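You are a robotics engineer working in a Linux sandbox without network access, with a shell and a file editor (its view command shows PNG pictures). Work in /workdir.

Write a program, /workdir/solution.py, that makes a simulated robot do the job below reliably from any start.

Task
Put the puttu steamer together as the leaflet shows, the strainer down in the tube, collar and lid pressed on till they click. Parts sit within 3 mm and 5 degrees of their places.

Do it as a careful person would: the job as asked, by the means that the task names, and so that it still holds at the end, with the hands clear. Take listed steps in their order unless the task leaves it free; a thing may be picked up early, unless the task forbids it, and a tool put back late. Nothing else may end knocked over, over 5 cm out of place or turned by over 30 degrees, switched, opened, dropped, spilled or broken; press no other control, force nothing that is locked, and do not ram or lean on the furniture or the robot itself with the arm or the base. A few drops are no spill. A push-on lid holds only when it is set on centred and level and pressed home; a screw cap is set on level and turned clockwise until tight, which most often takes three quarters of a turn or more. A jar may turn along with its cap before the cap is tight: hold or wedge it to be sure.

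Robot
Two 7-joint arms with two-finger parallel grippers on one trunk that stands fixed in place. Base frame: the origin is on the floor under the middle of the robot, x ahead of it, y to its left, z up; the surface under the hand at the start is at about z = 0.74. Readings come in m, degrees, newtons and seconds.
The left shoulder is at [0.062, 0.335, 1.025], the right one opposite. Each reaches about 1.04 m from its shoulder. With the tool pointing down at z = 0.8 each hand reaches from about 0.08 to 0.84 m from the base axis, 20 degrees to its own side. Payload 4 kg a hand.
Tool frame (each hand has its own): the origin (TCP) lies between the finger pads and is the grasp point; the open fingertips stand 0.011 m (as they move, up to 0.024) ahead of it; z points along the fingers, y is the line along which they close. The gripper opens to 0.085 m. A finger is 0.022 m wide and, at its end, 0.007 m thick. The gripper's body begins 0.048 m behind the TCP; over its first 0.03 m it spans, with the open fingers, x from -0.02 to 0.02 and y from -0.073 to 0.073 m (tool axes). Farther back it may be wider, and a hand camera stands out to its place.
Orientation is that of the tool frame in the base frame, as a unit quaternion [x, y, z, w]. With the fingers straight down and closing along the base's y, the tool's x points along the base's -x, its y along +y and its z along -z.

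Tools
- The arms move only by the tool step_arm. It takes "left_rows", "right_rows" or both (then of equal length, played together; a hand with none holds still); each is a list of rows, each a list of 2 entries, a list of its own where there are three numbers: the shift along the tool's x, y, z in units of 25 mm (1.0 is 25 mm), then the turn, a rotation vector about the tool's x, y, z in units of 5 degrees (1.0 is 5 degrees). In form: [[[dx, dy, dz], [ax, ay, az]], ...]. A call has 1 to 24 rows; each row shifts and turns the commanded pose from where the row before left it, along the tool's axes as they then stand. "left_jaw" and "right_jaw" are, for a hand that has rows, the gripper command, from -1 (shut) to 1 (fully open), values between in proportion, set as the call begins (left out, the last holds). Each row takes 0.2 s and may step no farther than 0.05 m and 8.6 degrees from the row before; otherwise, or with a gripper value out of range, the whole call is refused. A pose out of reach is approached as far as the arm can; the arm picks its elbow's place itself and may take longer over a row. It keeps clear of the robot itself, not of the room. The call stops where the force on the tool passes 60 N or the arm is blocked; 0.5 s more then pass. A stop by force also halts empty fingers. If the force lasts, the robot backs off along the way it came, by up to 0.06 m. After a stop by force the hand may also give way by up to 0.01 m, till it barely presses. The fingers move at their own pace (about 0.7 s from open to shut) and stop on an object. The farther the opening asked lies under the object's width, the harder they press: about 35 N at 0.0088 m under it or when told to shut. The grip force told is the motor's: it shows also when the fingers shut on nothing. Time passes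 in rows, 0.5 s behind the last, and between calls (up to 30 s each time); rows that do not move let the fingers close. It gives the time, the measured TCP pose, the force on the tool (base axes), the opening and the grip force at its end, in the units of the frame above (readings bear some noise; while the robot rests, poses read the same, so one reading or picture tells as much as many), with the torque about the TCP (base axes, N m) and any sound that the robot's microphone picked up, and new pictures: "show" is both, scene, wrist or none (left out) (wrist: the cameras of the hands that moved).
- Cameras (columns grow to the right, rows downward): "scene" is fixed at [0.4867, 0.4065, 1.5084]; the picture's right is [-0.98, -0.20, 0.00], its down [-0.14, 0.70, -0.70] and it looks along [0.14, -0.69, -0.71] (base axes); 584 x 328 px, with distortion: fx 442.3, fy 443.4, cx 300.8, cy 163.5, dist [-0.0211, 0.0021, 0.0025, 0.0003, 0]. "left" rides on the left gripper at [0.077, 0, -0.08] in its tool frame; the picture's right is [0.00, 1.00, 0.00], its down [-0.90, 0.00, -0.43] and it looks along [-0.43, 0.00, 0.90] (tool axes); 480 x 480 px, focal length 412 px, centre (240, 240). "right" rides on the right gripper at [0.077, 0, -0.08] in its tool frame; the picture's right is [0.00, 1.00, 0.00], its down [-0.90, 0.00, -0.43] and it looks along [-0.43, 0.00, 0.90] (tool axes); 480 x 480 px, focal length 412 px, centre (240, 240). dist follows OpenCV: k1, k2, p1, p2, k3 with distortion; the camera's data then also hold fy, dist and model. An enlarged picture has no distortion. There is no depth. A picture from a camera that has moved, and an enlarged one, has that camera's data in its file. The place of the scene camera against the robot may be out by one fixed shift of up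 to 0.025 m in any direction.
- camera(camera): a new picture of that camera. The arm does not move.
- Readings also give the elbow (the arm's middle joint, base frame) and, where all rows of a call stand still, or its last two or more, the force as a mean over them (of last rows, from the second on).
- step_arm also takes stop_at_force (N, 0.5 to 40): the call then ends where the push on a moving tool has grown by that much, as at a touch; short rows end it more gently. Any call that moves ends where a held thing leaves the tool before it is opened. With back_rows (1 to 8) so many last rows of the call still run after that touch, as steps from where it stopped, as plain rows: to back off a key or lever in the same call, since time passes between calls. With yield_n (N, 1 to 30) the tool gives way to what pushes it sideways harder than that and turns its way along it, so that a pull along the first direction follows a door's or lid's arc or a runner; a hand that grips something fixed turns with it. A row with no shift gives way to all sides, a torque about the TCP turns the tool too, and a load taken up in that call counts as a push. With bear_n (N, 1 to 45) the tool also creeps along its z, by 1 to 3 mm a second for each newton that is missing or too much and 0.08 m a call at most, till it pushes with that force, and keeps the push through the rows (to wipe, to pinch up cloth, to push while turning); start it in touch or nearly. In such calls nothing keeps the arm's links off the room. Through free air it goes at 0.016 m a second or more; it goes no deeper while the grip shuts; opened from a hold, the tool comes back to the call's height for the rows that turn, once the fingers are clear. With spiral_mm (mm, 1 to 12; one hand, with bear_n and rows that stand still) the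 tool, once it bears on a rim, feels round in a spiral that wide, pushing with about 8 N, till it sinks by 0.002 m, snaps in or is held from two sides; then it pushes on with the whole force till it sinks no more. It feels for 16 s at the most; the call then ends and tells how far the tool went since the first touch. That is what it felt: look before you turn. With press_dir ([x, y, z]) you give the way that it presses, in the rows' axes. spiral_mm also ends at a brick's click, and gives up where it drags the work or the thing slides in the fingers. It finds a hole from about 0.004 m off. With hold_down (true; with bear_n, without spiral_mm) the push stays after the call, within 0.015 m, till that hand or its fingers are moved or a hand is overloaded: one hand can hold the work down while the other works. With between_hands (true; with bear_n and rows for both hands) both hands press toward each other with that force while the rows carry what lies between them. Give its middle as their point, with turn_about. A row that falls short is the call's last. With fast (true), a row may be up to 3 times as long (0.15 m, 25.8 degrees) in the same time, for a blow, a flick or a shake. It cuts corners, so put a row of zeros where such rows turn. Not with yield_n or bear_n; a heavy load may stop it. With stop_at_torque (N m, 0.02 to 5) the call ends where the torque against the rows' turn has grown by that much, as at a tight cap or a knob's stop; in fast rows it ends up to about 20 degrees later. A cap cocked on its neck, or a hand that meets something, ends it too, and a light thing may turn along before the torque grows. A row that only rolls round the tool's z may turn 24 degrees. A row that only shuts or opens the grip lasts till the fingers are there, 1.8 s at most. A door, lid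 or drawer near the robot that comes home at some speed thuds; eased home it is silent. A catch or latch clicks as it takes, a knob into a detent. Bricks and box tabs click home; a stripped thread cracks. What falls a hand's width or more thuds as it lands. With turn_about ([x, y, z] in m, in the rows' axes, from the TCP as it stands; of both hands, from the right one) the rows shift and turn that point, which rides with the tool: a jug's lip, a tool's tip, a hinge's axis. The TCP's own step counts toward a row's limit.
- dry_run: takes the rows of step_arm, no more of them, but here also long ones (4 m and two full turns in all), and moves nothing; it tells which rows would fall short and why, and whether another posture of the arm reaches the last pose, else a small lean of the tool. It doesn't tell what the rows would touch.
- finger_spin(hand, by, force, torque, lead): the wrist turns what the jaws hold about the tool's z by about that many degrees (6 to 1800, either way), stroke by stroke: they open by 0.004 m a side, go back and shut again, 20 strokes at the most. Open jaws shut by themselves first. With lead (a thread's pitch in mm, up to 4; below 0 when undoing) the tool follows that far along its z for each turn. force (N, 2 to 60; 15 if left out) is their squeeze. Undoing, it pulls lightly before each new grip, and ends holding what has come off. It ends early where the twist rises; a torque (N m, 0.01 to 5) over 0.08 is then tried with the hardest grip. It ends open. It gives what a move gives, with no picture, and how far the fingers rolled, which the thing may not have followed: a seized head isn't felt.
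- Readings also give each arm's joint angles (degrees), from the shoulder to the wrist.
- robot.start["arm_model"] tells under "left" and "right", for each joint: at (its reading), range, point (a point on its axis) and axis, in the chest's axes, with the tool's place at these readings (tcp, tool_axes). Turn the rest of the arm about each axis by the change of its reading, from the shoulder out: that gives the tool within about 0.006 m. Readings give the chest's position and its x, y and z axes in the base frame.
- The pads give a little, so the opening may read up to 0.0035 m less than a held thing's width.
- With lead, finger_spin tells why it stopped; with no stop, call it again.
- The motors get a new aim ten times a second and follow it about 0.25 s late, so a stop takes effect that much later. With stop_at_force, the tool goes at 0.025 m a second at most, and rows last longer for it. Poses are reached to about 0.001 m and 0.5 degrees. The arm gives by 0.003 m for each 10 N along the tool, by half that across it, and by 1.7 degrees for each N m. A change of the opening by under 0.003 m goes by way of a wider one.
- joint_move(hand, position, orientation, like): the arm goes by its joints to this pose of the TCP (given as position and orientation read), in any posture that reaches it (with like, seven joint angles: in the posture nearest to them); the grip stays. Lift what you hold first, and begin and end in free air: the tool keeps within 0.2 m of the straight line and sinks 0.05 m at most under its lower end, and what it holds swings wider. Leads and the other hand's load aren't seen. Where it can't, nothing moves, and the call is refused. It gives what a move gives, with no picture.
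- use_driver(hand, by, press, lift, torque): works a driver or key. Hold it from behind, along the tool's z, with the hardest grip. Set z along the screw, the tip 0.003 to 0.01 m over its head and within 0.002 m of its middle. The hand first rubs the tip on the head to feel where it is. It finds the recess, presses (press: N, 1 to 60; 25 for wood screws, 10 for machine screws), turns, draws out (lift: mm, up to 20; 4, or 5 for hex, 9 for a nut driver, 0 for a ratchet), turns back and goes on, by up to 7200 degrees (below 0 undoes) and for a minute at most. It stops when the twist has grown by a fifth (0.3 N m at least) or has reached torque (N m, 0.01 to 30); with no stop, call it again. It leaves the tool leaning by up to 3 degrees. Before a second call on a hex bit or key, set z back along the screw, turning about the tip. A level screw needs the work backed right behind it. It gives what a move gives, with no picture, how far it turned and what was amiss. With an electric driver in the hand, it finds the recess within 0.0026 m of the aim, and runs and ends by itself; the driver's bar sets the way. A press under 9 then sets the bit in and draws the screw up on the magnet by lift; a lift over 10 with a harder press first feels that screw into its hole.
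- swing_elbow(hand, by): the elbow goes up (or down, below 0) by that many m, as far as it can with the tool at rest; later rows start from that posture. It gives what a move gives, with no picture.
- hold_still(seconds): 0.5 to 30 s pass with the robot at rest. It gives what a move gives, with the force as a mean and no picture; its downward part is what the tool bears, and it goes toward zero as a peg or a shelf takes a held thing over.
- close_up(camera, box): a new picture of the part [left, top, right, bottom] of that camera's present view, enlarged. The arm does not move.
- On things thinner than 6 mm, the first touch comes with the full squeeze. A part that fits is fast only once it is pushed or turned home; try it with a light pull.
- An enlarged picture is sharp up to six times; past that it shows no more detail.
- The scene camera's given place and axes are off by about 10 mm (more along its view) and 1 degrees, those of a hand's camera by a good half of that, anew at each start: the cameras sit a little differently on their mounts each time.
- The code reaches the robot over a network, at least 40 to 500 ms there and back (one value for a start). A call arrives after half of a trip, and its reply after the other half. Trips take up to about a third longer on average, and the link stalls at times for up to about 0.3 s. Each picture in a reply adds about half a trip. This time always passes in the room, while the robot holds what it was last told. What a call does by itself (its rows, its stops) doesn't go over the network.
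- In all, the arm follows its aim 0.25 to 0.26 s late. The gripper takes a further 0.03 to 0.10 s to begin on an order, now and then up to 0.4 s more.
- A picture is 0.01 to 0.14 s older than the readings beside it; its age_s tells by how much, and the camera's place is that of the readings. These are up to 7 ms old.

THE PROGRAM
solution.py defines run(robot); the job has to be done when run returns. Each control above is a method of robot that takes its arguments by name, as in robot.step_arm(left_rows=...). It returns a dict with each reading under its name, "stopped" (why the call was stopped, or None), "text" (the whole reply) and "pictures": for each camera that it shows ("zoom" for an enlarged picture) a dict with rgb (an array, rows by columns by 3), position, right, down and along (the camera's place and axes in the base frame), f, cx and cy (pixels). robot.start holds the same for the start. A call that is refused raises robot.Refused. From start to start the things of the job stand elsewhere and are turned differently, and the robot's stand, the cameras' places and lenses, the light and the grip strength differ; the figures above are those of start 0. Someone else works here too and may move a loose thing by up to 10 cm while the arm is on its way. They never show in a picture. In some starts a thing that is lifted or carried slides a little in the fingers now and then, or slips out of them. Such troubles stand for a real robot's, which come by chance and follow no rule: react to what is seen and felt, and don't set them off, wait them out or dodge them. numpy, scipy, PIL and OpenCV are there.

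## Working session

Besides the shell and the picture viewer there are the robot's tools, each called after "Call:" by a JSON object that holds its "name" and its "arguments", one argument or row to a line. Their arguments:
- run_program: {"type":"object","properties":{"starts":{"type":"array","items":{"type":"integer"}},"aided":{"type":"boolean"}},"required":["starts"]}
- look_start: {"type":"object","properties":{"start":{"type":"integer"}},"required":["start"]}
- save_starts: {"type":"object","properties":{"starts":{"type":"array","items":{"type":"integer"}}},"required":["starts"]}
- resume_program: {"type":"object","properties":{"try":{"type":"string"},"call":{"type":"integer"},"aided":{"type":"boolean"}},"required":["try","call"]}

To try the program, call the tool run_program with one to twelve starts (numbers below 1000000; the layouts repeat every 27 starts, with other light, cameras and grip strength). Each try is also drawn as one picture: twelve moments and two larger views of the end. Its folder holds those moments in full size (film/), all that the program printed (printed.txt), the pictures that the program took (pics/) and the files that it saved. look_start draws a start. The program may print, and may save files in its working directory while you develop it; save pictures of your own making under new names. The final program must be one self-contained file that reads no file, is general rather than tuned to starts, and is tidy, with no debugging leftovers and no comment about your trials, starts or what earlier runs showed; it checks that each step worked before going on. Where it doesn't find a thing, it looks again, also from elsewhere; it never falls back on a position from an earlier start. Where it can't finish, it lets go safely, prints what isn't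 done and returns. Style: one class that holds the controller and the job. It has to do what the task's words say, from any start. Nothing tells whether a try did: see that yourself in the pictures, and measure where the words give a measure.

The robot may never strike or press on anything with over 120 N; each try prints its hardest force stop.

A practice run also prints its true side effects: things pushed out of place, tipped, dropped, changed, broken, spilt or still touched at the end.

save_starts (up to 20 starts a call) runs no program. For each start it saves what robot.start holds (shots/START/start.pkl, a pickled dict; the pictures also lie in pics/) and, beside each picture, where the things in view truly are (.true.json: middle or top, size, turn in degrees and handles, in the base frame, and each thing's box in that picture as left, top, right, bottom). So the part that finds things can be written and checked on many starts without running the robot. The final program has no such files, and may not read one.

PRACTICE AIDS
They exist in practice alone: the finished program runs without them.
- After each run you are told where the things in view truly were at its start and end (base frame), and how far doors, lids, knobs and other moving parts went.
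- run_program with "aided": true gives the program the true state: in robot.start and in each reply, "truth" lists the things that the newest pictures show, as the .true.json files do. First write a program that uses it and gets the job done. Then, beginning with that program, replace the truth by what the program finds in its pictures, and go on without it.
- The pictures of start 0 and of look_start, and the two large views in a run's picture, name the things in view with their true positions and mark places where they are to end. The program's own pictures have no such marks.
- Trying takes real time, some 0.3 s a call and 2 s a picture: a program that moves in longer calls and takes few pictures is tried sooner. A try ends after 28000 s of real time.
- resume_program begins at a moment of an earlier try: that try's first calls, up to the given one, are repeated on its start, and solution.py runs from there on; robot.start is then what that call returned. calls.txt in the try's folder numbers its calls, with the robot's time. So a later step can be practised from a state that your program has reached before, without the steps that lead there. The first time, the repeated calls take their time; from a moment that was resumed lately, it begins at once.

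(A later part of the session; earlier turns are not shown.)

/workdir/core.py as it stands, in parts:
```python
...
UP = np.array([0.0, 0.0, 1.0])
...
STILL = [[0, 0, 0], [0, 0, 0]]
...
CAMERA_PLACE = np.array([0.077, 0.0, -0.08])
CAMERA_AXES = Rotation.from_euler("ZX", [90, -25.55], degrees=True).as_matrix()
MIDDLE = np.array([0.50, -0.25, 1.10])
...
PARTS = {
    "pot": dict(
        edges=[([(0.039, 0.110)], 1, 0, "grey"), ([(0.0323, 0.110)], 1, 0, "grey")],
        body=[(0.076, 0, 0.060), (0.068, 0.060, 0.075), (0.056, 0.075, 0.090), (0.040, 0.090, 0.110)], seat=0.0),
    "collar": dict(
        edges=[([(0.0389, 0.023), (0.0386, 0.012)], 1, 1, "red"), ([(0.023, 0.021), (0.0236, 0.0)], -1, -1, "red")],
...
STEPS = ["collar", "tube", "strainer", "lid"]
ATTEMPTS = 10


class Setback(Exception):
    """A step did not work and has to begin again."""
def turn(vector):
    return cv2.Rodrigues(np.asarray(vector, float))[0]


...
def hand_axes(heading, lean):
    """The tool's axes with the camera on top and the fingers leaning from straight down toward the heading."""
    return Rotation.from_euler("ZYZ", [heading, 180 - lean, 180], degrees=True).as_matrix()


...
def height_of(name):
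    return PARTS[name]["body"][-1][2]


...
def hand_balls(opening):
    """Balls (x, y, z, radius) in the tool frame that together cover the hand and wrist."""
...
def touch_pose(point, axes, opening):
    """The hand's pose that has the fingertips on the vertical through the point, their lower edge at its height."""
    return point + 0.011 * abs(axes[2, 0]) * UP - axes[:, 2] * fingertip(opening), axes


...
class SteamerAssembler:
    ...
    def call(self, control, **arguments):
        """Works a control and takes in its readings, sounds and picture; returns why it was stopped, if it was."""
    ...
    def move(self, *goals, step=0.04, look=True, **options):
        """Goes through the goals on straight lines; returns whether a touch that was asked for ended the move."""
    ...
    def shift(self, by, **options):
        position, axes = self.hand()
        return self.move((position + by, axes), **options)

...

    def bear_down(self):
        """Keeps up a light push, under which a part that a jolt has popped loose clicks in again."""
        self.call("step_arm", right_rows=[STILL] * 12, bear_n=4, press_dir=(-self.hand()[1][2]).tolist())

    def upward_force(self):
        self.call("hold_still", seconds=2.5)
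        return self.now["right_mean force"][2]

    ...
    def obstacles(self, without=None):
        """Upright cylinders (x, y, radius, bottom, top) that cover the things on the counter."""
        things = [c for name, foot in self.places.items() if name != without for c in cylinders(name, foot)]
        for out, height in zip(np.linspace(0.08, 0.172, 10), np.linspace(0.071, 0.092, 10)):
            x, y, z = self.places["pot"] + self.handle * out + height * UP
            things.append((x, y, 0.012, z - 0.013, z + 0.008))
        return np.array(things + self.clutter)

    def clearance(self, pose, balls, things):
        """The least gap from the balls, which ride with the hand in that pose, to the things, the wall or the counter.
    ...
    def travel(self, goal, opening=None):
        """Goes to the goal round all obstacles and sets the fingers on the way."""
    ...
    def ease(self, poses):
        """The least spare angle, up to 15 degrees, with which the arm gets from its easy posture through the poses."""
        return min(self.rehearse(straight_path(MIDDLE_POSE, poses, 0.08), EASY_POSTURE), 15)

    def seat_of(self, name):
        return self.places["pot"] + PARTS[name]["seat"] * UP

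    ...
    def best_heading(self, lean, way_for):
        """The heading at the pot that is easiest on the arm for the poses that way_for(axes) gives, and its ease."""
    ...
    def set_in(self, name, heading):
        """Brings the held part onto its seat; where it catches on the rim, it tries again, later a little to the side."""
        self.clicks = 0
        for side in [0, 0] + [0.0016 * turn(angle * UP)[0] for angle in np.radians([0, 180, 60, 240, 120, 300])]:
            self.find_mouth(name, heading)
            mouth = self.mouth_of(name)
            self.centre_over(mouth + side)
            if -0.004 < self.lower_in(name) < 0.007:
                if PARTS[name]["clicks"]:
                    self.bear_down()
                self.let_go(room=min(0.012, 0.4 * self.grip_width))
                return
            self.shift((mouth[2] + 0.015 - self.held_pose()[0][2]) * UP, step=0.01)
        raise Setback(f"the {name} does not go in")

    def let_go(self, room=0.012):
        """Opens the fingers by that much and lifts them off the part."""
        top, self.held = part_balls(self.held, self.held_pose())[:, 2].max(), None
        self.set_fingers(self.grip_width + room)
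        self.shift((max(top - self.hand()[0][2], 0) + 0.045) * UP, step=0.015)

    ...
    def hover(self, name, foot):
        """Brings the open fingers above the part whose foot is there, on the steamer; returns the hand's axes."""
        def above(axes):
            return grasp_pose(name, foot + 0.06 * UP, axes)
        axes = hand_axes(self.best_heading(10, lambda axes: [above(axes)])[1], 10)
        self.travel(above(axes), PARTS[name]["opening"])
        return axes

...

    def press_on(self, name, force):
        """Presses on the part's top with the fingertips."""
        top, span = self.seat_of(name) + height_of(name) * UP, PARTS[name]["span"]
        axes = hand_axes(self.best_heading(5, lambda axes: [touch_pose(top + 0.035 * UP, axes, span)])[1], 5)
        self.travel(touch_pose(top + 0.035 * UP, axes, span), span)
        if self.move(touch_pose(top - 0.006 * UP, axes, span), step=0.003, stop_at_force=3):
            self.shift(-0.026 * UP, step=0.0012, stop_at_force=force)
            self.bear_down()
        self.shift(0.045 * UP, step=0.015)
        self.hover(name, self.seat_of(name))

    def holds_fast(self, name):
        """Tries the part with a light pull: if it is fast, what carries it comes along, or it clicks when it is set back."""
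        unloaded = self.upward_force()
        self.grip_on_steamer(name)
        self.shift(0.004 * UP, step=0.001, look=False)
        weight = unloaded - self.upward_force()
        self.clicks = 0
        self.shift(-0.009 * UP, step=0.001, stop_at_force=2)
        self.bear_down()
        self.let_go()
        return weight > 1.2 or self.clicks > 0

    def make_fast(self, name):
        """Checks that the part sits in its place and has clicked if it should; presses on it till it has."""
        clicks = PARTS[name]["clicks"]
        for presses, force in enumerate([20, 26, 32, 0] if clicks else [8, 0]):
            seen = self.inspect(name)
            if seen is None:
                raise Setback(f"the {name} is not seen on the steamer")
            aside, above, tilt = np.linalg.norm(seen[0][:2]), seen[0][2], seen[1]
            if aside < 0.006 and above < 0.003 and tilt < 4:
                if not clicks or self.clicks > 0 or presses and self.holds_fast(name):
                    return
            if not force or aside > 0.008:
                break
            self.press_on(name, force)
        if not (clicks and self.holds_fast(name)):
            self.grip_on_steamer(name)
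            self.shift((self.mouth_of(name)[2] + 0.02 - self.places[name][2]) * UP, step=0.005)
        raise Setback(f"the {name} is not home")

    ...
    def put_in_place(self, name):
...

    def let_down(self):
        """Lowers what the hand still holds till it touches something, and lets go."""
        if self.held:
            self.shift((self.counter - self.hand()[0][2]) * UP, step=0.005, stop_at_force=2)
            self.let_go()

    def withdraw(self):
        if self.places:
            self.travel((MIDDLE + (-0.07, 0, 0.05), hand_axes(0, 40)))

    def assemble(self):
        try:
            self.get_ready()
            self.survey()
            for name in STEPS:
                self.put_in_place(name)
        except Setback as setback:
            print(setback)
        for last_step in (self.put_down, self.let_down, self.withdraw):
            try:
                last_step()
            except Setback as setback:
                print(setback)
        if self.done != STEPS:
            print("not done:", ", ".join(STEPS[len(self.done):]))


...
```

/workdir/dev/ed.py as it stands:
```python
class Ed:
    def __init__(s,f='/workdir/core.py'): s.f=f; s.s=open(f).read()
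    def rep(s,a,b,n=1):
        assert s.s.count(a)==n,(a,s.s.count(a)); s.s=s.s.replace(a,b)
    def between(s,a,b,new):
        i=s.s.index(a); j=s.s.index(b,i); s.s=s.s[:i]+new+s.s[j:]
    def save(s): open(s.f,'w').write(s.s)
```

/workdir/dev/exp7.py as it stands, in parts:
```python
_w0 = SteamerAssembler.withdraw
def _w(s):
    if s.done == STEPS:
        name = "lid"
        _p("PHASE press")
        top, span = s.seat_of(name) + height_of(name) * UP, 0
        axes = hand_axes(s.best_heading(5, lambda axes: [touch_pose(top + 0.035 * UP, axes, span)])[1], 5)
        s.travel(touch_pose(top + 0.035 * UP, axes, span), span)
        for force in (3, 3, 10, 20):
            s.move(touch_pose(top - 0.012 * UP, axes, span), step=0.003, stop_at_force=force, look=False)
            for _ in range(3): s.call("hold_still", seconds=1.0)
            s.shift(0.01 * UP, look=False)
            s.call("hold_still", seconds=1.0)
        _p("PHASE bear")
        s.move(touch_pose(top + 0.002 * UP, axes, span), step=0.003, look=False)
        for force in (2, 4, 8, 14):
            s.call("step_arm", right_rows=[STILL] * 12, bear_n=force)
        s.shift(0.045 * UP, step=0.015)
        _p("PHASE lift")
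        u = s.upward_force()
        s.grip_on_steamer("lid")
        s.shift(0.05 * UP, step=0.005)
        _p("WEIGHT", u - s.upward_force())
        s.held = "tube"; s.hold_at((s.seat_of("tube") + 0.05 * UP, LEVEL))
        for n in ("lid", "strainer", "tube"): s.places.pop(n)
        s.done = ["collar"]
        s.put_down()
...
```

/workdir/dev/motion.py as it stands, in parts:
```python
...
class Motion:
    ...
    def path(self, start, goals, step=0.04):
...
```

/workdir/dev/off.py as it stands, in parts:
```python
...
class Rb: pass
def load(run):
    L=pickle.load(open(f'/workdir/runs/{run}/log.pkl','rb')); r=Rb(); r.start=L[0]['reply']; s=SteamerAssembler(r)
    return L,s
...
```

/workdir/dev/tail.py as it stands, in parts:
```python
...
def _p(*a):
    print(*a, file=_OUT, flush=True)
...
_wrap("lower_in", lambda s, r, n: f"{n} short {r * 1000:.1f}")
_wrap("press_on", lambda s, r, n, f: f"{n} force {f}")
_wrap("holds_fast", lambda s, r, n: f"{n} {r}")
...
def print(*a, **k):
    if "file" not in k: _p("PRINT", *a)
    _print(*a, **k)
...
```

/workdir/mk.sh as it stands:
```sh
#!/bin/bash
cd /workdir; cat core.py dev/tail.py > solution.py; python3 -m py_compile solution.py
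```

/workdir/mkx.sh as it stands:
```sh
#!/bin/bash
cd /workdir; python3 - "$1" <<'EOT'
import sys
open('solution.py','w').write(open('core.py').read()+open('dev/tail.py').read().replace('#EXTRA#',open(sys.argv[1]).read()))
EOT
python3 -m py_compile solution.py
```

Call:
{"name": "run_program", "arguments": {
  "starts": [37,44,45,47,48,49,50,51],
  "aided": true
}}

```text
start 37: the program ran to its end; ended at 228 s after 66 calls; force stops 0; side effects: none; picture: runs/024_start37/film.png
truly, at the start (base frame, m): round-bellied steamer pot middle [0.625, -0.197, 0.795], turned -92.0 degrees; steamer tube middle [0.66, -0.037, 0.817], turned 129.0 degrees; long-stemmed strainer middle [0.335, -0.125, 0.801], turned -20.0 degrees; red rubber collar middle [0.516, -0.393, 0.752], turned 132.0 degrees; black-knobbed steamer lid middle [0.432, -0.259, 0.759], turned 20.0 degrees; brass ball stem middle [0.574, 0.068, 0.779], turned 90.0 degrees; flat brass ring middle [0.554, 0.158, 0.747], turned -90.0 degrees; cotton wick middle [0.699, 0.076, 0.761], turned -129.0 degrees; cotton wick middle [0.699, 0.124, 0.761], turned -176.0 degrees; tall vase stem middle [0.594, 0.248, 0.785], turned 90.0 degrees; cotton wick middle [0.749, 0.076, 0.761], turned 59.0 degrees; cotton wick middle [0.699, 0.172, 0.761], turned 137.0 degrees; cotton wick middle [0.749, 0.124, 0.761], turned 12.0 degrees; steel wick tray middle [0.724, 0.148, 0.744], turned -90.0 degrees; cotton wick middle [0.699, 0.22, 0.761], turned 90.0 degrees; cotton wick middle [0.749, 0.172, 0.761], turned -35.0 degrees
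truly, at the end (base frame, m): round-bellied steamer pot middle [0.625, -0.197, 0.795], turned -92.0 degrees; steamer tube middle [0.586, -0.177, 0.922], turned 145.0 degrees; red rubber collar middle [0.586, -0.176, 0.85], turned 147.0 degrees; black-knobbed steamer lid middle [0.586, -0.177, 1.005], turned 37.0 degrees; tall vase stem middle [0.594, 0.248, 0.785], turned 90.0 degrees; brass lamp foot middle [0.654, 0.373, 0.778], turned 90.0 degrees; flat brass ring middle [0.554, 0.158, 0.747], turned -90.0 degrees; cotton wick middle [0.699, 0.22, 0.761], turned 90.0 degrees; cotton wick middle [0.699, 0.172, 0.761], turned 137.0 degrees; brass ball stem middle [0.574, 0.068, 0.779], turned 90.0 degrees; cotton wick middle [0.749, 0.22, 0.761], turned -82.0 degrees
the arm has no free way

start 44: the program ran to its end; ended at 418 s after 134 calls; force stops 0; side effects: none; picture: runs/024_start44/film.png
truly, at the start (base frame, m): round-bellied steamer pot middle [0.608, -0.191, 0.795], turned -90.0 degrees; steamer tube middle [0.618, -0.034, 0.817], turned 29.0 degrees; long-stemmed strainer middle [0.395, -0.097, 0.801], turned 7.0 degrees; red rubber collar middle [0.491, -0.347, 0.752], turned 95.0 degrees; black-knobbed steamer lid middle [0.613, -0.358, 0.759], turned 178.0 degrees; brass ball stem middle [0.574, 0.068, 0.779], turned 90.0 degrees; flat brass ring middle [0.554, 0.158, 0.747], turned -90.0 degrees; tall vase stem middle [0.594, 0.248, 0.785], turned 90.0 degrees; leaflet middle [0.864, -0.182, 0.873], turned -96.0 degrees; cotton wick middle [0.699, 0.076, 0.761], turned -129.0 degrees
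truly, at the end (base frame, m): round-bellied steamer pot middle [0.608, -0.191, 0.795], turned -90.0 degrees; steamer tube middle [0.569, -0.172, 0.922], turned 47.0 degrees; long-stemmed strainer middle [0.569, -0.173, 0.927], turned 28.0 degrees; red rubber collar middle [0.569, -0.172, 0.85], turned 115.0 degrees; black-knobbed steamer lid middle [0.569, -0.172, 1.005], turned 135.0 degrees; pointed brass finial middle [0.529, 0.343, 0.772], turned 90.0 degrees; tall vase stem middle [0.594, 0.248, 0.785], turned 90.0 degrees; brass lamp foot middle [0.654, 0.373, 0.778], turned 90.0 degrees; flat brass ring middle [0.554, 0.158, 0.747], turned -90.0 degrees; cotton wick middle [0.699, 0.22, 0.761], turned 90.0 degrees; cotton wick middle [0.699, 0.172, 0.761], turned 137.0 degrees; brass ball stem middle [0.574, 0.068, 0.779], turned 90.0 degrees; cotton wick middle [0.749, 0.22, 0.761], turned -82.0 degrees
the strainer slipped out of the fingers
the lid slipped out of the fingers
the lid slipped out of the fingers
the arm has no free way

start 45: the program ran to its end; ended at 309 s after 89 calls; force stops 0; side effects: none; picture: runs/024_start45/film.png
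truly, at the start (base frame, m): round-bellied steamer pot middle [0.469, -0.129, 0.795], turned 83.0 degrees; steamer tube middle [0.706, -0.161, 0.817], turned -122.0 degrees; long-stemmed strainer middle [0.497, -0.412, 0.801], turned -111.0 degrees; red rubber collar middle [0.482, -0.298, 0.752], turned 89.0 degrees; black-knobbed steamer lid middle [0.687, -0.267, 0.759], turned -15.0 degrees; brass ball stem middle [0.574, 0.068, 0.779], turned 90.0 degrees; cotton wick middle [0.699, 0.076, 0.761], turned -129.0 degrees; flat brass ring middle [0.554, 0.158, 0.747], turned -90.0 degrees; cotton wick middle [0.699, 0.124, 0.761], turned -176.0 degrees; cotton wick middle [0.749, 0.076, 0.761], turned 59.0 degrees; cotton wick middle [0.749, 0.124, 0.761], turned 12.0 degrees; cotton wick middle [0.699, 0.172, 0.761], turned 137.0 degrees; steel wick tray middle [0.724, 0.148, 0.744], turned -90.0 degrees; cotton wick middle [0.749, 0.172, 0.761], turned -35.0 degrees; leaflet middle [0.878, -0.199, 0.873], turned -86.0 degrees; cotton wick middle [0.699, 0.22, 0.761], turned 90.0 degrees
truly, at the end (base frame, m): round-bellied steamer pot middle [0.469, -0.129, 0.795], turned 83.0 degrees; steamer tube middle [0.506, -0.153, 0.922], turned -102.0 degrees; red rubber collar middle [0.506, -0.153, 0.85], turned 125.0 degrees; black-knobbed steamer lid middle [0.506, -0.153, 1.005], turned 7.0 degrees; tall vase stem middle [0.594, 0.248, 0.785], turned 90.0 degrees; flat brass ring middle [0.554, 0.158, 0.747], turned -90.0 degrees; cotton wick middle [0.699, 0.22, 0.761], turned 90.0 degrees; cotton wick middle [0.699, 0.172, 0.761], turned 137.0 degrees; brass ball stem middle [0.574, 0.068, 0.779], turned 90.0 degrees; cotton wick middle [0.749, 0.22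, 0.761], turned -82.0 degrees
the tube slipped out of the fingers
the arm has no free way

start 47: the program ran to its end; ended at 410 s after 137 calls; force stops 0; side effects: none; picture: runs/024_start47/film.png
truly, at the start (base frame, m): round-bellied steamer pot middle [0.713, -0.19, 0.795], turned -88.0 degrees; steamer tube middle [0.671, -0.007, 0.817], turned -2.0 degrees; long-stemmed strainer middle [0.513, -0.196, 0.801], turned -52.0 degrees; red rubber collar middle [0.586, -0.375, 0.752], turned -140.0 degrees; black-knobbed steamer lid middle [0.703, -0.407, 0.759], turned -122.0 degrees; brass ball stem middle [0.674, 0.068, 0.779], turned 90.0 degrees; flat brass ring middle [0.654, 0.158, 0.747], turned -90.0 degrees; tall vase stem middle [0.694, 0.248, 0.785], turned 90.0 degrees
truly, at the end (base frame, m): round-bellied steamer pot middle [0.713, -0.19, 0.795], turned -88.0 degrees; steamer tube middle [0.673, -0.172, 0.922], turned 9.0 degrees; long-stemmed strainer middle [0.673, -0.173, 0.927], turned -34.0 degrees; red rubber collar middle [0.673, -0.173, 0.85], turned -126.0 degrees; black-knobbed steamer lid middle [0.673, -0.172, 1.005], turned -87.0 degrees; pointed brass finial middle [0.629, 0.343, 0.772], turned 90.0 degrees; tall vase stem middle [0.694, 0.248, 0.785], turned 90.0 degrees; brass lamp foot middle [0.754, 0.373, 0.778], turned 90.0 degrees; flat brass ring middle [0.654, 0.158, 0.747], turned -90.0 degrees
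the tube slipped out of the fingers
the tube slipped out of the fingers
the arm has no free way

start 48: the program ran to its end; ended at 225 s after 75 calls; force stops 0; side effects: none; picture: runs/024_start48/film.png
truly, at the start (base frame, m): round-bellied steamer pot middle [0.634, -0.219, 0.795], turned -90.0 degrees; steamer tube middle [0.427, -0.111, 0.817], turned -121.0 degrees; long-stemmed strainer middle [0.478, -0.022, 0.801], turned -23.0 degrees; red rubber collar middle [0.449, -0.349, 0.752], turned -37.0 degrees; black-knobbed steamer lid middle [0.637, -0.035, 0.759], turned -37.0 degrees; brass ball stem middle [0.574, 0.068, 0.779], turned 90.0 degrees; flat brass ring middle [0.554, 0.158, 0.747], turned -90.0 degrees
truly, at the end (base frame, m): round-bellied steamer pot middle [0.635, -0.219, 0.795], turned -91.0 degrees; steamer tube middle [0.595, -0.199, 0.922], turned -107.0 degrees; long-stemmed strainer middle [0.595, -0.199, 0.927], turned -12.0 degrees; red rubber collar middle [0.595, -0.2, 0.85], turned -22.0 degrees; black-knobbed steamer lid middle [0.595, -0.199, 1.005], turned -28.0 degrees; tall vase stem middle [0.594, 0.248, 0.785], turned 90.0 degrees; brass lamp foot middle [0.654, 0.373, 0.778], turned 90.0 degrees; flat brass ring middle [0.554, 0.158, 0.747], turned -90.0 degrees; cotton wick middle [0.699, 0.22, 0.761], turned 90.0 degrees; cotton wick middle [0.699, 0.172, 0.761], turned 137.0 degrees; brass ball stem middle [0.574, 0.068, 0.779], turned 90.0 degrees; cotton wick middle [0.749, 0.22, 0.761], turned -82.0 degrees
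the arm has no free way

start 49: the program ran to its end; ended at 284 s after 88 calls; force stops 0; side effects: none; picture: runs/024_start49/film.png
truly, at the start (base frame, m): round-bellied steamer pot middle [0.733, -0.225, 0.795], turned -93.0 degrees; steamer tube middle [0.582, -0.025, 0.817], turned 19.0 degrees; long-stemmed strainer middle [0.516, -0.187, 0.801], turned -45.0 degrees; red rubber collar middle [0.507, -0.335, 0.752], turned 89.0 degrees; black-knobbed steamer lid middle [0.814, -0.039, 0.759], turned -81.0 degrees; brass ball stem middle [0.674, 0.068, 0.779], turned 90.0 degrees; flat brass ring middle [0.654, 0.158, 0.747], turned -90.0 degrees
truly, at the end (base frame, m): round-bellied steamer pot middle [0.732, -0.225, 0.795], turned -93.0 degrees; steamer tube middle [0.694, -0.204, 0.922], turned 28.0 degrees; long-stemmed strainer middle [0.693, -0.203, 0.927], turned -34.0 degrees; red rubber collar middle [0.694, -0.204, 0.85], turned 109.0 degrees; black-knobbed steamer lid middle [0.694, -0.204, 1.005], turned -84.0 degrees; flat brass ring middle [0.654, 0.158, 0.747], turned -90.0 degrees
the tube slipped out of the fingers
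the arm has no free way

start 50: the program ran to its end; ended at 217 s after 67 calls; force stops 0; side effects: none; picture: runs/024_start50/film.png
truly, at the start (base frame, m): round-bellied steamer pot middle [0.596, -0.182, 0.795], turned -91.0 degrees; steamer tube middle [0.714, -0.018, 0.817], turned -130.0 degrees; long-stemmed strainer middle [0.579, -0.03, 0.801], turned -53.0 degrees; red rubber collar middle [0.513, -0.39, 0.752], turned 172.0 degrees; black-knobbed steamer lid middle [0.626, -0.419, 0.759], turned -109.0 degrees; brass bell collar middle [0.544, 0.503, 0.75], turned -90.0 degrees; three-cup oil dish middle [0.557, 0.658, 0.754], turned -90.0 degrees; pointed brass finial middle [0.529, 0.343, 0.772], turned 90.0 degrees; brass lamp foot middle [0.654, 0.373, 0.778], turned 90.0 degrees; five-cup oil dish middle [0.703, 0.568, 0.754], turned -90.0 degrees; tall vase stem middle [0.594, 0.248, 0.785], turned 90.0 degrees
truly, at the end (base frame, m): round-bellied steamer pot middle [0.595, -0.182, 0.795], turned -91.0 degrees; steamer tube middle [0.556, -0.162, 0.922], turned -127.0 degrees; red rubber collar middle [0.556, -0.163, 0.85], turned -152.0 degrees; black-knobbed steamer lid middle [0.556, -0.162, 1.005], turned -61.0 degrees; brass bell collar middle [0.544, 0.503, 0.75], turned -90.0 degrees; three-cup oil dish middle [0.557, 0.658, 0.754], turned -90.0 degrees; pointed brass finial middle [0.529, 0.343, 0.772], turned 90.0 degrees; brass lamp foot middle [0.654, 0.373, 0.778], turned 90.0 degrees; five-cup oil dish middle [0.703, 0.568, 0.754], turned -90.0 degrees; tall vase stem middle [0.594, 0.248, 0.785], turned 90.0 degrees
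the arm has no free way

start 51: the program ran to its end; ended at 273 s after 92 calls; force stops 0; side effects: none; picture: runs/024_start51/film.png
truly, at the start (base frame, m): round-bellied steamer pot middle [0.628, -0.161, 0.795], turned -90.0 degrees; steamer tube middle [0.667, -0.014, 0.817], turned -105.0 degrees; long-stemmed strainer middle [0.377, -0.077, 0.801], turned -123.0 degrees; red rubber collar middle [0.425, -0.345, 0.752], turned 17.0 degrees; black-knobbed steamer lid middle [0.584, -0.39, 0.759], turned 145.0 degrees; brass ball stem middle [0.574, 0.068, 0.779], turned 90.0 degrees; flat brass ring middle [0.554, 0.158, 0.747], turned -90.0 degrees; cotton wick middle [0.699, 0.076, 0.761], turned -129.0 degrees; cotton wick middle [0.699, 0.124, 0.761], turned -176.0 degrees; tall vase stem middle [0.594, 0.248, 0.785], turned 90.0 degrees; cotton wick middle [0.749, 0.076, 0.761], turned 59.0 degrees; cotton wick middle [0.699, 0.172, 0.761], turned 137.0 degrees; cotton wick middle [0.749, 0.124, 0.761], turned 12.0 degrees; steel wick tray middle [0.724, 0.148, 0.744], turned -90.0 degrees; cotton wick middle [0.699, 0.22, 0.761], turned 90.0 degrees; cotton wick middle [0.749, 0.172, 0.761], turned -35.0 degrees
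truly, at the end (base frame, m): round-bellied steamer pot middle [0.628, -0.161, 0.795], turned -90.0 degrees; steamer tube middle [0.588, -0.141, 0.922], turned -84.0 degrees; red rubber collar middle [0.589, -0.141, 0.85], turned 82.0 degrees; black-knobbed steamer lid middle [0.588, -0.141, 1.005], turned 170.0 degrees; pointed brass finial middle [0.529, 0.343, 0.772], turned 90.0 degrees; tall vase stem middle [0.594, 0.248, 0.785], turned 90.0 degrees; brass bell collar middle [0.544, 0.503, 0.75], turned -90.0 degrees; brass lamp foot middle [0.654, 0.373, 0.778], turned 90.0 degrees; flat brass ring middle [0.554, 0.158, 0.747], turned -90.0 degrees; cotton wick middle [0.699, 0.22, 0.761], turned 90.0 degrees; cotton wick middle [0.699, 0.172, 0.761], turned 137.0 degrees; brass ball stem middle [0.574, 0.068, 0.779], turned 90.0 degrees; cotton wick middle [0.749, 0.22, 0.761], turned -82.0 degrees
the arm has no free way
```

```bash
cd /workdir; python3 dev/sum.py 024; grep -h "bear_n" runs/024_start*/dev.txt | sed 's/  */ /g' | cut -c1-200 | head -20; cat dev/t10.py | head -30
```

```text
37 OK  |COL0/10 22:snap in-0.8 |TUB0/10 in0.5 |STR0/10 in-1.4 |LID0/10 60:pop 61:snap in-2.9 63:snap 66:!the arm has no free way
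44 OK  |COL0/10 23:snap in-0.7 |TUB0/10 push in0.0 |STR0/10 43:!the strainer slipped out of the fingers 44:unseen 55:comb(t0.0) |STR0/10 in-0.7 |LID0/10 74:!the lid slipped out of the fingers 75:unseen 86:comb(t0.0) |LID45/10 91:!the lid slipped out of the fingers 92:unseen 103:comb(t0.0) |LID60/10 112:pop 113:snap in-0.1 114:pop 115:snap 118:pop 119:snap press20 pullTrue 134:!the arm has no free way
45 OK  |COL30/10 15:loc-col-None |COL30/10 16:loc-col-51.2 |COL-15/10 25:snap in-0.7 |TUB0/10 34:!the tube slipped out of the fingers 35:unseen 46:comb(t0.0) |TUB0/10 in0.2 |STR-15/10 push in3.9 |LID0/10 84:snap in-0.5 89:!the arm has no free way
47 OK  |COL0/10 23:snap in0.8 |TUB0/10 32:!the tube slipped out of the fingers 33:unseen 44:comb(t0.0) |TUB0/10 49:!the tube slipped out of the fingers 50:unseen 61:comb(t0.0) |TUB0/10 in16.1 in16.2 in16.4 in16.1 push in14.2 push in0.3 |STR0/10 in-1.1 |LID-15/15 131:pop 132:snap in-0.6 134:snap 137:!the arm has no free way
48 OK  |COL0/10 in6.1 28:snap press20 |TUB0/10 in0.5 |STR0/10 push in3.6 |LID0/10 69:pop 70:snap in-0.3 72:snap 75:!the arm has no free way
49 OK  |COL0/10 15:loc-col-63.7 |COL0/10 24:snap in-0.4 |TUB0/10 32:!the tube slipped out of the fingers 33:unseen 44:comb(t0.0) |TUB0/10 in0.1 |STR0/15 in-1.4 |LID15/20 82:pop 83:snap, snap in-3.3 84:pop 85:snap 88:!the arm has no free way
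50 OK  |COL0/10 14:loc-col-85.8 |COL-15/10 25:snap in-0.5 |TUB15/10 in-0.0 |STR0/10 in0.6 |LID-30/25 61:pop 62:snap in-3.8 64:snap 67:!the arm has no free way
51 OK  |COL-45/10 in5.0 29:snap press20 |TUB0/10 in0.0 |STR0/10 in-0.3 |LID0/10 70:pop 71:snap in-0.6 72:pop press20 88:pop 89:snap pullTrue 92:!the arm has no free way
[23] t=102.1 rows=12 bear_n=4 press_dir=[-0.2, -0.0, 0.98] p=[ 585.3 -176.6 865.4] F=[-0.8 0.7 2.6] w=77.7 
[62] t=211.9 rows=12 bear_n=4 press_dir=[-0.16, 0.01, 0.99] p=[ 585.3 -176.8 1032.7] F=[-0.2 -1. 3.5] w=22.8 
[24] t=91.1 rows=12 bear_n=4 press_dir=[-0.2, 0.01, 0.98] p=[ 567.3 -172.3 867. ] F=[-1.6 -1.1 5.1] w=77.5 
[114] t=361.7 rows=12 bear_n=4 press_dir=[-0.16, 0.0, 0.99] p=[ 568.3 -172.6 1037.9] F=[-1.2 0.2 3.7] w=22.6 heard: pop
[120] t=377.9 rows=12 bear_n=4 press_dir=[-0.09, 0.0, 1.0] p=[ 567.4 -172.7 1048.8] F=[0. 0.2 4.8] w=0.0 
[130] t=402.8 rows=12 bear_n=4 press_dir=[-0.17, -0.0, 0.99] p=[ 565.9 -173.3 1032.9] F=[-1.3 -0.3 4. ] w=22.9 
[26] t=113.2 rows=12 bear_n=4 press_dir=[-0.2, -0.02, 0.98] p=[ 506.6 -152.2 871. ] F=[ 2.2 -0.7 6.5] w=76.8 
[85] t=291.1 rows=12 bear_n=4 press_dir=[-0.15, -0.01, 0.99] p=[ 502.2 -153.8 1034.3] F=[ 0.5 -1.5 3.7] w=22.7 
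[24] t=95.5 rows=12 bear_n=4 press_dir=[-0.18, 0.0, 0.98] p=[ 671.4 -173.2 867.6] F=[-0.6 1.2 4.3] w=77.7 
[133] t=394.2 rows=12 bear_n=4 press_dir=[-0.24, -0.0, 0.97] p=[ 670. -173.1 1038.2] F=[-0.6 0.2 3.6] w=22.3 
[24] t=90.9 rows=12 bear_n=4 press_dir=[-0.19, 0.0, 0.98] p=[ 597. -199.5 873.1] F=[-2.6 -0.5 4.2] w=76.6 
[30] t=106.4 rows=12 bear_n=4 press_dir=[-0.09, 0.0, 1.0] p=[ 593.5 -201. 883.1] F=[-0.1 -0.4 4. ] w=55.0 
[71] t=209.0 rows=12 bear_n=4 press_dir=[-0.15, 0.01, 0.99] p=[ 593.7 -198.8 1036.8] F=[ 0.2 -1. 3.7] w=22.6 
[25] t=96.3 rows=12 bear_n=4 press_dir=[-0.2, 0.0, 0.98] p=[ 692.3 -204.5 866.8] F=[ 2.6 -1.4 3.6] w=77.3 
[84] t=267.5 rows=12 bear_n=4 press_dir=[-0.34, 0.02, 0.94] p=[ 689.9 -206.1 1036. ] F=[-0.5 0.8 3.3] w=22.1 heard: pop
[26] t=104.0 rows=12 bear_n=4 press_dir=[-0.18, 0.01, 0.98] p=[ 556.3 -162.8 867.1] F=[0.6 1.7 3.5] w=76.7 
[63] t=202.8 rows=12 bear_n=4 press_dir=[-0.43, 0.01, 0.9] p=[ 549.7 -164.3 1034.6] F=[-0.3 -0.4 3.3] w=22.7 
[25] t=96.4 rows=12 bear_n=4 press_dir=[-0.2, -0.01, 0.98] p=[ 586. -142.3 871.7] F=[-0.9 -0.7 3.5] w=77.6 
[31] t=112.2 rows=12 bear_n=4 press_dir=[-0.08, -0.0, 1.0] p=[ 587. -144. 883.] F=[ 1. -1.8 3.8] w=55.2 
[72] t=218.9 rows=12 bear_n=4 press_dir=[-0.16, -0.0, 0.99] p=[ 587.6 -141.2 1037.5] F=[ 0.3 -1. 2.9] w=22.3 heard: pop
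from off import *
import time,json,pickle
# plan every layout from the true places
for i in range(27):
    r=Rb(); r.start=pickle.load(open(f'/workdir/shots/{i}/start.pkl','rb')); s=SteamerAssembler(r); th={}
    for c in ['scene','left','right']:
        for t in json.load(open(f'/workdir/shots/{i}/pics/000_{c}.true.json'))['things']: th[t['name']]=t
    for k,n in {"steamer pot": "pot", "steamer tube": "tube", "strainer": "strainer", "rubber collar": "collar", "steamer lid": "lid"}.items():
        t=[t for m,t in th.items() if m.endswith(k)]
        if not t: continue
        t=t[0]; c=np.array(t['centre']); c[2]=.74
        if n=='pot': c-=turn(np.radians(t['yaw'])*UP)@(.018,.0385,0); s.handle=turn(np.radians(t['yaw']+55)*UP)[:,0]
        s.places[n]=c
    st=[t for m,t in th.items() if m.endswith('ball stem')]
    s.wall=(st[0]['centre'][1] if st else .068)-.568+.012
    o=f'{i:2d}'; t0=time.time()
    for n in STEPS:
        if n in s.places:
            try: a,b,h=s.plan(n); o+=f" | {n[:3]} h{heading_of(a):4.0f} l{180-tilt_of(a):2.0f} s{np.degrees(np.arccos(b[2])):2.0f} set{h:4.0f}"
            except Setback as e: o+=' | FAIL '+n
        s.places[n]=s.seat_of(n); s.done.append(n)
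    print(o,f'{time.time()-t0:.1f}s')
```

```bash
cd /workdir; python3 - <<'E'
import sys; sys.path.insert(0,'dev')
from ed import Ed
e=Ed()
e.between('''    def bear_down(self):''','''    def upward_force''','')
e.rep('''                if PARTS[name]["clicks"]:
                    self.bear_down()
''','')
e.rep('''        self.bear_down()
        self.let_go()
''','''        self.let_go()
''')
e.between('''    def press_on(self, name, force):''','''    def holds_fast''','''    def press_on(self, name, *forces):
        """Presses on the part's top with the fingertips, with one steady force after the other."""
        top, span = np.r_[self.seat_of(name)[:2], self.places[name][2] + height_of(name)], PARTS[name]["span"]
        axes = hand_axes(self.best_heading(5, lambda axes: [touch_pose(top + 0.035 * UP, axes, span)])[1], 5)
        self.travel(touch_pose(top + 0.035 * UP, axes, span), span)
        self.move(touch_pose(top + 0.004 * UP, axes, span), step=0.004, look=False, stop_at_force=3)
        for force in forces:
            self.call("step_arm", right_rows=[STILL] * 12, bear_n=force, press_dir=(axes.T @ -UP).tolist())
        self.shift(0.045 * UP, step=0.015, look=False)

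''')
e.rep('''            self.press_on(name, force)
''','''            self.press_on(name, LIGHT_PUSH, force, LIGHT_PUSH)
            self.hover(name, self.seat_of(name))
''')
e.rep('''ATTEMPTS = 10
''','''ATTEMPTS = 10
LIGHT_PUSH = 3
''')
e.rep('''    def let_down(self):''','''    def settle(self):
        """A jolt can pop a part loose in its seat; under a light push on the lid it clicks in again."""
        for _ in range(3):
            self.clicks = 0
            self.press_on("lid", LIGHT_PUSH, LIGHT_PUSH + 1)
            if self.clicks >= 0:
                return
        raise Setback("the collar or the lid keeps popping loose")

    def let_down(self):''')
e.rep('''                self.put_in_place(name)
        except''','''                self.put_in_place(name)
            self.settle()
        except''')
e.rep("self.travel((MIDDLE + (-0.07, 0, 0.05), hand_axes(0, 40)))","self.travel((MIDDLE + (-0.01, 0, 0.06), hand_axes(0, 28)))")
e.save()
E
sed -i 's/_wrap("press_on", lambda s, r, n, f: f"{n} force {f}")/_wrap("press_on", lambda s, r, n, *f: f"{n} force {max(f)}")/' dev/tail.py
./mk.sh; cd dev; cat > t31.py <<'E'
from off import *
import json,pickle
for i in range(27):
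    r=Rb(); r.start=pickle.load(open(f'/workdir/shots/{i}/start.pkl','rb')); s=SteamerAssembler(r); th={}
    for c in ['scene','left','right']:
        for t in json.load(open(f'/workdir/shots/{i}/pics/000_{c}.true.json'))['things']: th[t['name']]=t
    t=[t for m,t in th.items() if m.endswith('steamer pot')]
    if not t: continue
    t=t[0]; c=np.array(t['centre']); c[2]=.74
    c-=turn(np.radians(t['yaw'])*UP)@(.018,.0385,0); s.handle=turn(np.radians(t['yaw']+55)*UP)[:,0]
    s.places['pot']=c
    st=[t for m,t in th.items() if m.endswith('ball stem')]
    s.wall=(st[0]['centre'][1] if st else .068)-.568+.012
    for n in STEPS: s.places[n]=s.seat_of(n); s.done.append(n)
    o=f'{i:2d} {c[:2].round(2)}'
    for d,l in (((-0.04,0,0.03),15),((-0.01,0,0.06),28),((0,0,0.07),35),((0,0,0.1),30)):
        g=(MIDDLE+d,hand_axes(0,l))
        x=(g[1]@CAMERA_AXES).T@(s.seat_of('lid')+0.02*UP-g[0]-g[1]@CAMERA_PLACE)
        o+=f" | e{s.ease([g]):3.0f} c{s.clearance(g,hand_balls(.085),s.obstacles()):.2f} px{(412*x[:2]/x[2]).round()}"
    print(o)
E
OMP_NUM_THREADS=1 python3 t31.py
```

```text
 0 [ 0.63 -0.18] | e 15 c0.05 px[-156. -314.] | e 15 c0.05 px[-116. -146.] | e 15 c0.05 px[-107.  -88.] | e 15 c0.05 px[-100. -100.]
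 1 [ 0.58 -0.17] | e 15 c0.05 px[-154. -220.] | e 15 c0.05 px[-120.  -81.] | e 15 c0.05 px[-112.  -30.] | e 15 c0.05 px[-103.  -45.]
 2 [ 0.6  -0.24] | e 15 c0.05 px[ -17. -247.] | e 15 c0.05 px[ -13. -101.] | e 15 c0.05 px[-12. -48.] | e 15 c0.05 px[-11. -62.]
 3 [ 0.64 -0.27] | e 15 c0.05 px[  45. -357.] | e 15 c0.05 px[  33. -173.] | e 15 c0.05 px[  30. -113.] | e 15 c0.05 px[  28. -124.]
 4 [ 0.64 -0.17] | e 15 c0.05 px[-169. -358.] | e 15 c0.05 px[-123. -173.] | e 15 c0.05 px[-113. -113.] | e 15 c0.05 px[-106. -124.]
 5 [ 0.6  -0.15] | e 15 c0.05 px[-207. -258.] | e 15 c0.05 px[-158. -108.] | e 15 c0.05 px[-147.  -55.] | e 15 c0.05 px[-136.  -68.]
 6 [ 0.6  -0.24] | e 15 c0.05 px[ -28. -248.] | e 15 c0.05 px[ -22. -101.] | e 15 c0.05 px[-20. -48.] | e 15 c0.05 px[-19. -62.]
 7 [ 0.65 -0.22] | e 15 c0.05 px[ -65. -361.] | e 15 c0.05 px[ -47. -176.] | e 15 c0.05 px[ -43. -115.] | e 15 c0.05 px[ -40. -126.]
 8 [ 0.62 -0.3 ] | e 15 c0.05 px[ 102. -294.] | e 15 c0.05 px[  77. -132.] | e 15 c0.05 px[ 71. -77.] | e 15 c0.05 px[ 66. -89.]
 9 [ 0.6  -0.18] | e 15 c0.05 px[-133. -256.] | e 15 c0.05 px[-102. -107.] | e 15 c0.05 px[-95. -53.] | e 15 c0.05 px[-88. -67.]
10 [ 0.59 -0.18] | e 15 c0.05 px[-146. -227.] | e 15 c0.05 px[-113.  -87.] | e 15 c0.05 px[-106.  -35.] | e 15 c0.05 px[-97. -50.]
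11 [ 0.56 -0.18] | e 15 c0.05 px[-140. -166.] | e 15 c0.05 px[-112.  -42.] | e 15 c0.05 px[-106.    7.] | e 15 c0.05 px[-97. -11.]
12 [ 0.58 -0.18] | e 15 c0.05 px[-131. -221.] | e 15 c0.05 px[-102.  -82.] | e 15 c0.05 px[-96. -31.] | e 15 c0.05 px[-88. -46.]
13 [ 0.61 -0.13] | e 15 c0.05 px[-256. -278.] | e 15 c0.05 px[-194. -122.] | e 15 c0.05 px[-180.  -67.] | e 15 c0.05 px[-167.  -80.]
14 [ 0.68 -0.17] | e 15 c0.05 px[-184. -453.] | e 15 c0.05 px[-129. -231.] | e 15 c0.05 px[-116. -163.] | e 15 c0.05 px[-110. -173.]
15 [ 0.56 -0.16] | e 15 c0.05 px[-172. -177.] | e 15 c0.05 px[-136.  -50.] | e 15 c0.05 px[-129.   -1.] | e 15 c0.05 px[-118.  -18.]
16 [ 0.57 -0.22] | e 15 c0.05 px[ -54. -189.] | e 15 c0.05 px[-42. -59.] | e 15 c0.05 px[-40. -10.] | e 15 c0.05 px[-37. -26.]
17 [ 0.57 -0.17] | e 15 c0.05 px[-153. -189.] | e 15 c0.05 px[-121.  -59.] | e 15 c0.05 px[-114.  -10.] | e 15 c0.05 px[-104.  -26.]
18 [ 0.51 -0.15] | e 15 c0.05 px[-185.  -60.] | e 15 c0.05 px[-156.   42.] | e 15 c0.05 px[-151.   88.] | e 15 c0.05 px[-135.   62.]
19 [ 0.6  -0.24] | e 15 c0.05 px[ -13. -254.] | e 15 c0.05 px[ -10. -105.] | e 15 c0.05 px[ -9. -52.] | e 15 c0.05 px[ -8. -66.]
20 [ 0.67 -0.17] | e 15 c0.05 px[-167. -433.] | e 15 c0.05 px[-118. -219.] | e 15 c0.05 px[-107. -152.] | e 15 c0.05 px[-101. -162.]
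21 [ 0.6 -0.2] | e 15 c0.05 px[ -99. -246.] | e 15 c0.05 px[ -76. -100.] | e 15 c0.05 px[-71. -47.] | e 15 c0.05 px[-66. -61.]
22 [ 0.7  -0.21] | e 15 c0.05 px[-100. -489.] | e 15 c0.05 px[ -69. -251.] | e 15 c0.05 px[ -62. -180.] | e 15 c0.05 px[ -59. -190.]
23 [ 0.56 -0.16] | e 15 c0.05 px[-170. -165.] | e 15 c0.05 px[-136.  -41.] | e 15 c0.05 px[-129.    7.] | e 15 c0.05 px[-118.  -10.]
24 [ 0.59 -0.14] | e 15 c0.05 px[-216. -232.] | e 15 c0.05 px[-167.  -90.] | e 15 c0.05 px[-156.  -38.] | e 15 c0.05 px[-144.  -53.]
25 [ 0.6  -0.16] | e 15 c0.05 px[-180. -261.] | e 15 c0.05 px[-137. -110.] | e 15 c0.05 px[-127.  -57.] | e 15 c0.05 px[-118.  -70.]
26 [ 0.58 -0.21] | e 15 c0.05 px[ -89. -211.] | e 15 c0.05 px[-70. -75.] | e 15 c0.05 px[-66. -25.] | e 15 c0.05 px[-60. -40.]
```

```bash
cd /workdir; python3 - <<'E'
import sys; sys.path.insert(0,'dev')
from ed import Ed
e=Ed()
e.rep("self.travel((MIDDLE + (-0.01, 0, 0.06), hand_axes(0, 28)))","self.travel((MIDDLE + 0.08 * UP, hand_axes(0, 35)))")
e.save()
s=open('dev/exp7.py').read()
i=s.index('        _p("PHASE press")'); j=s.index('        _p("PHASE lift")')
open('dev/exp8.py','w').write(s[:i]+'        _w0(s)\n'+s[j:])
E
./mkx.sh dev/exp8.py
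```

```text
(no output)
```

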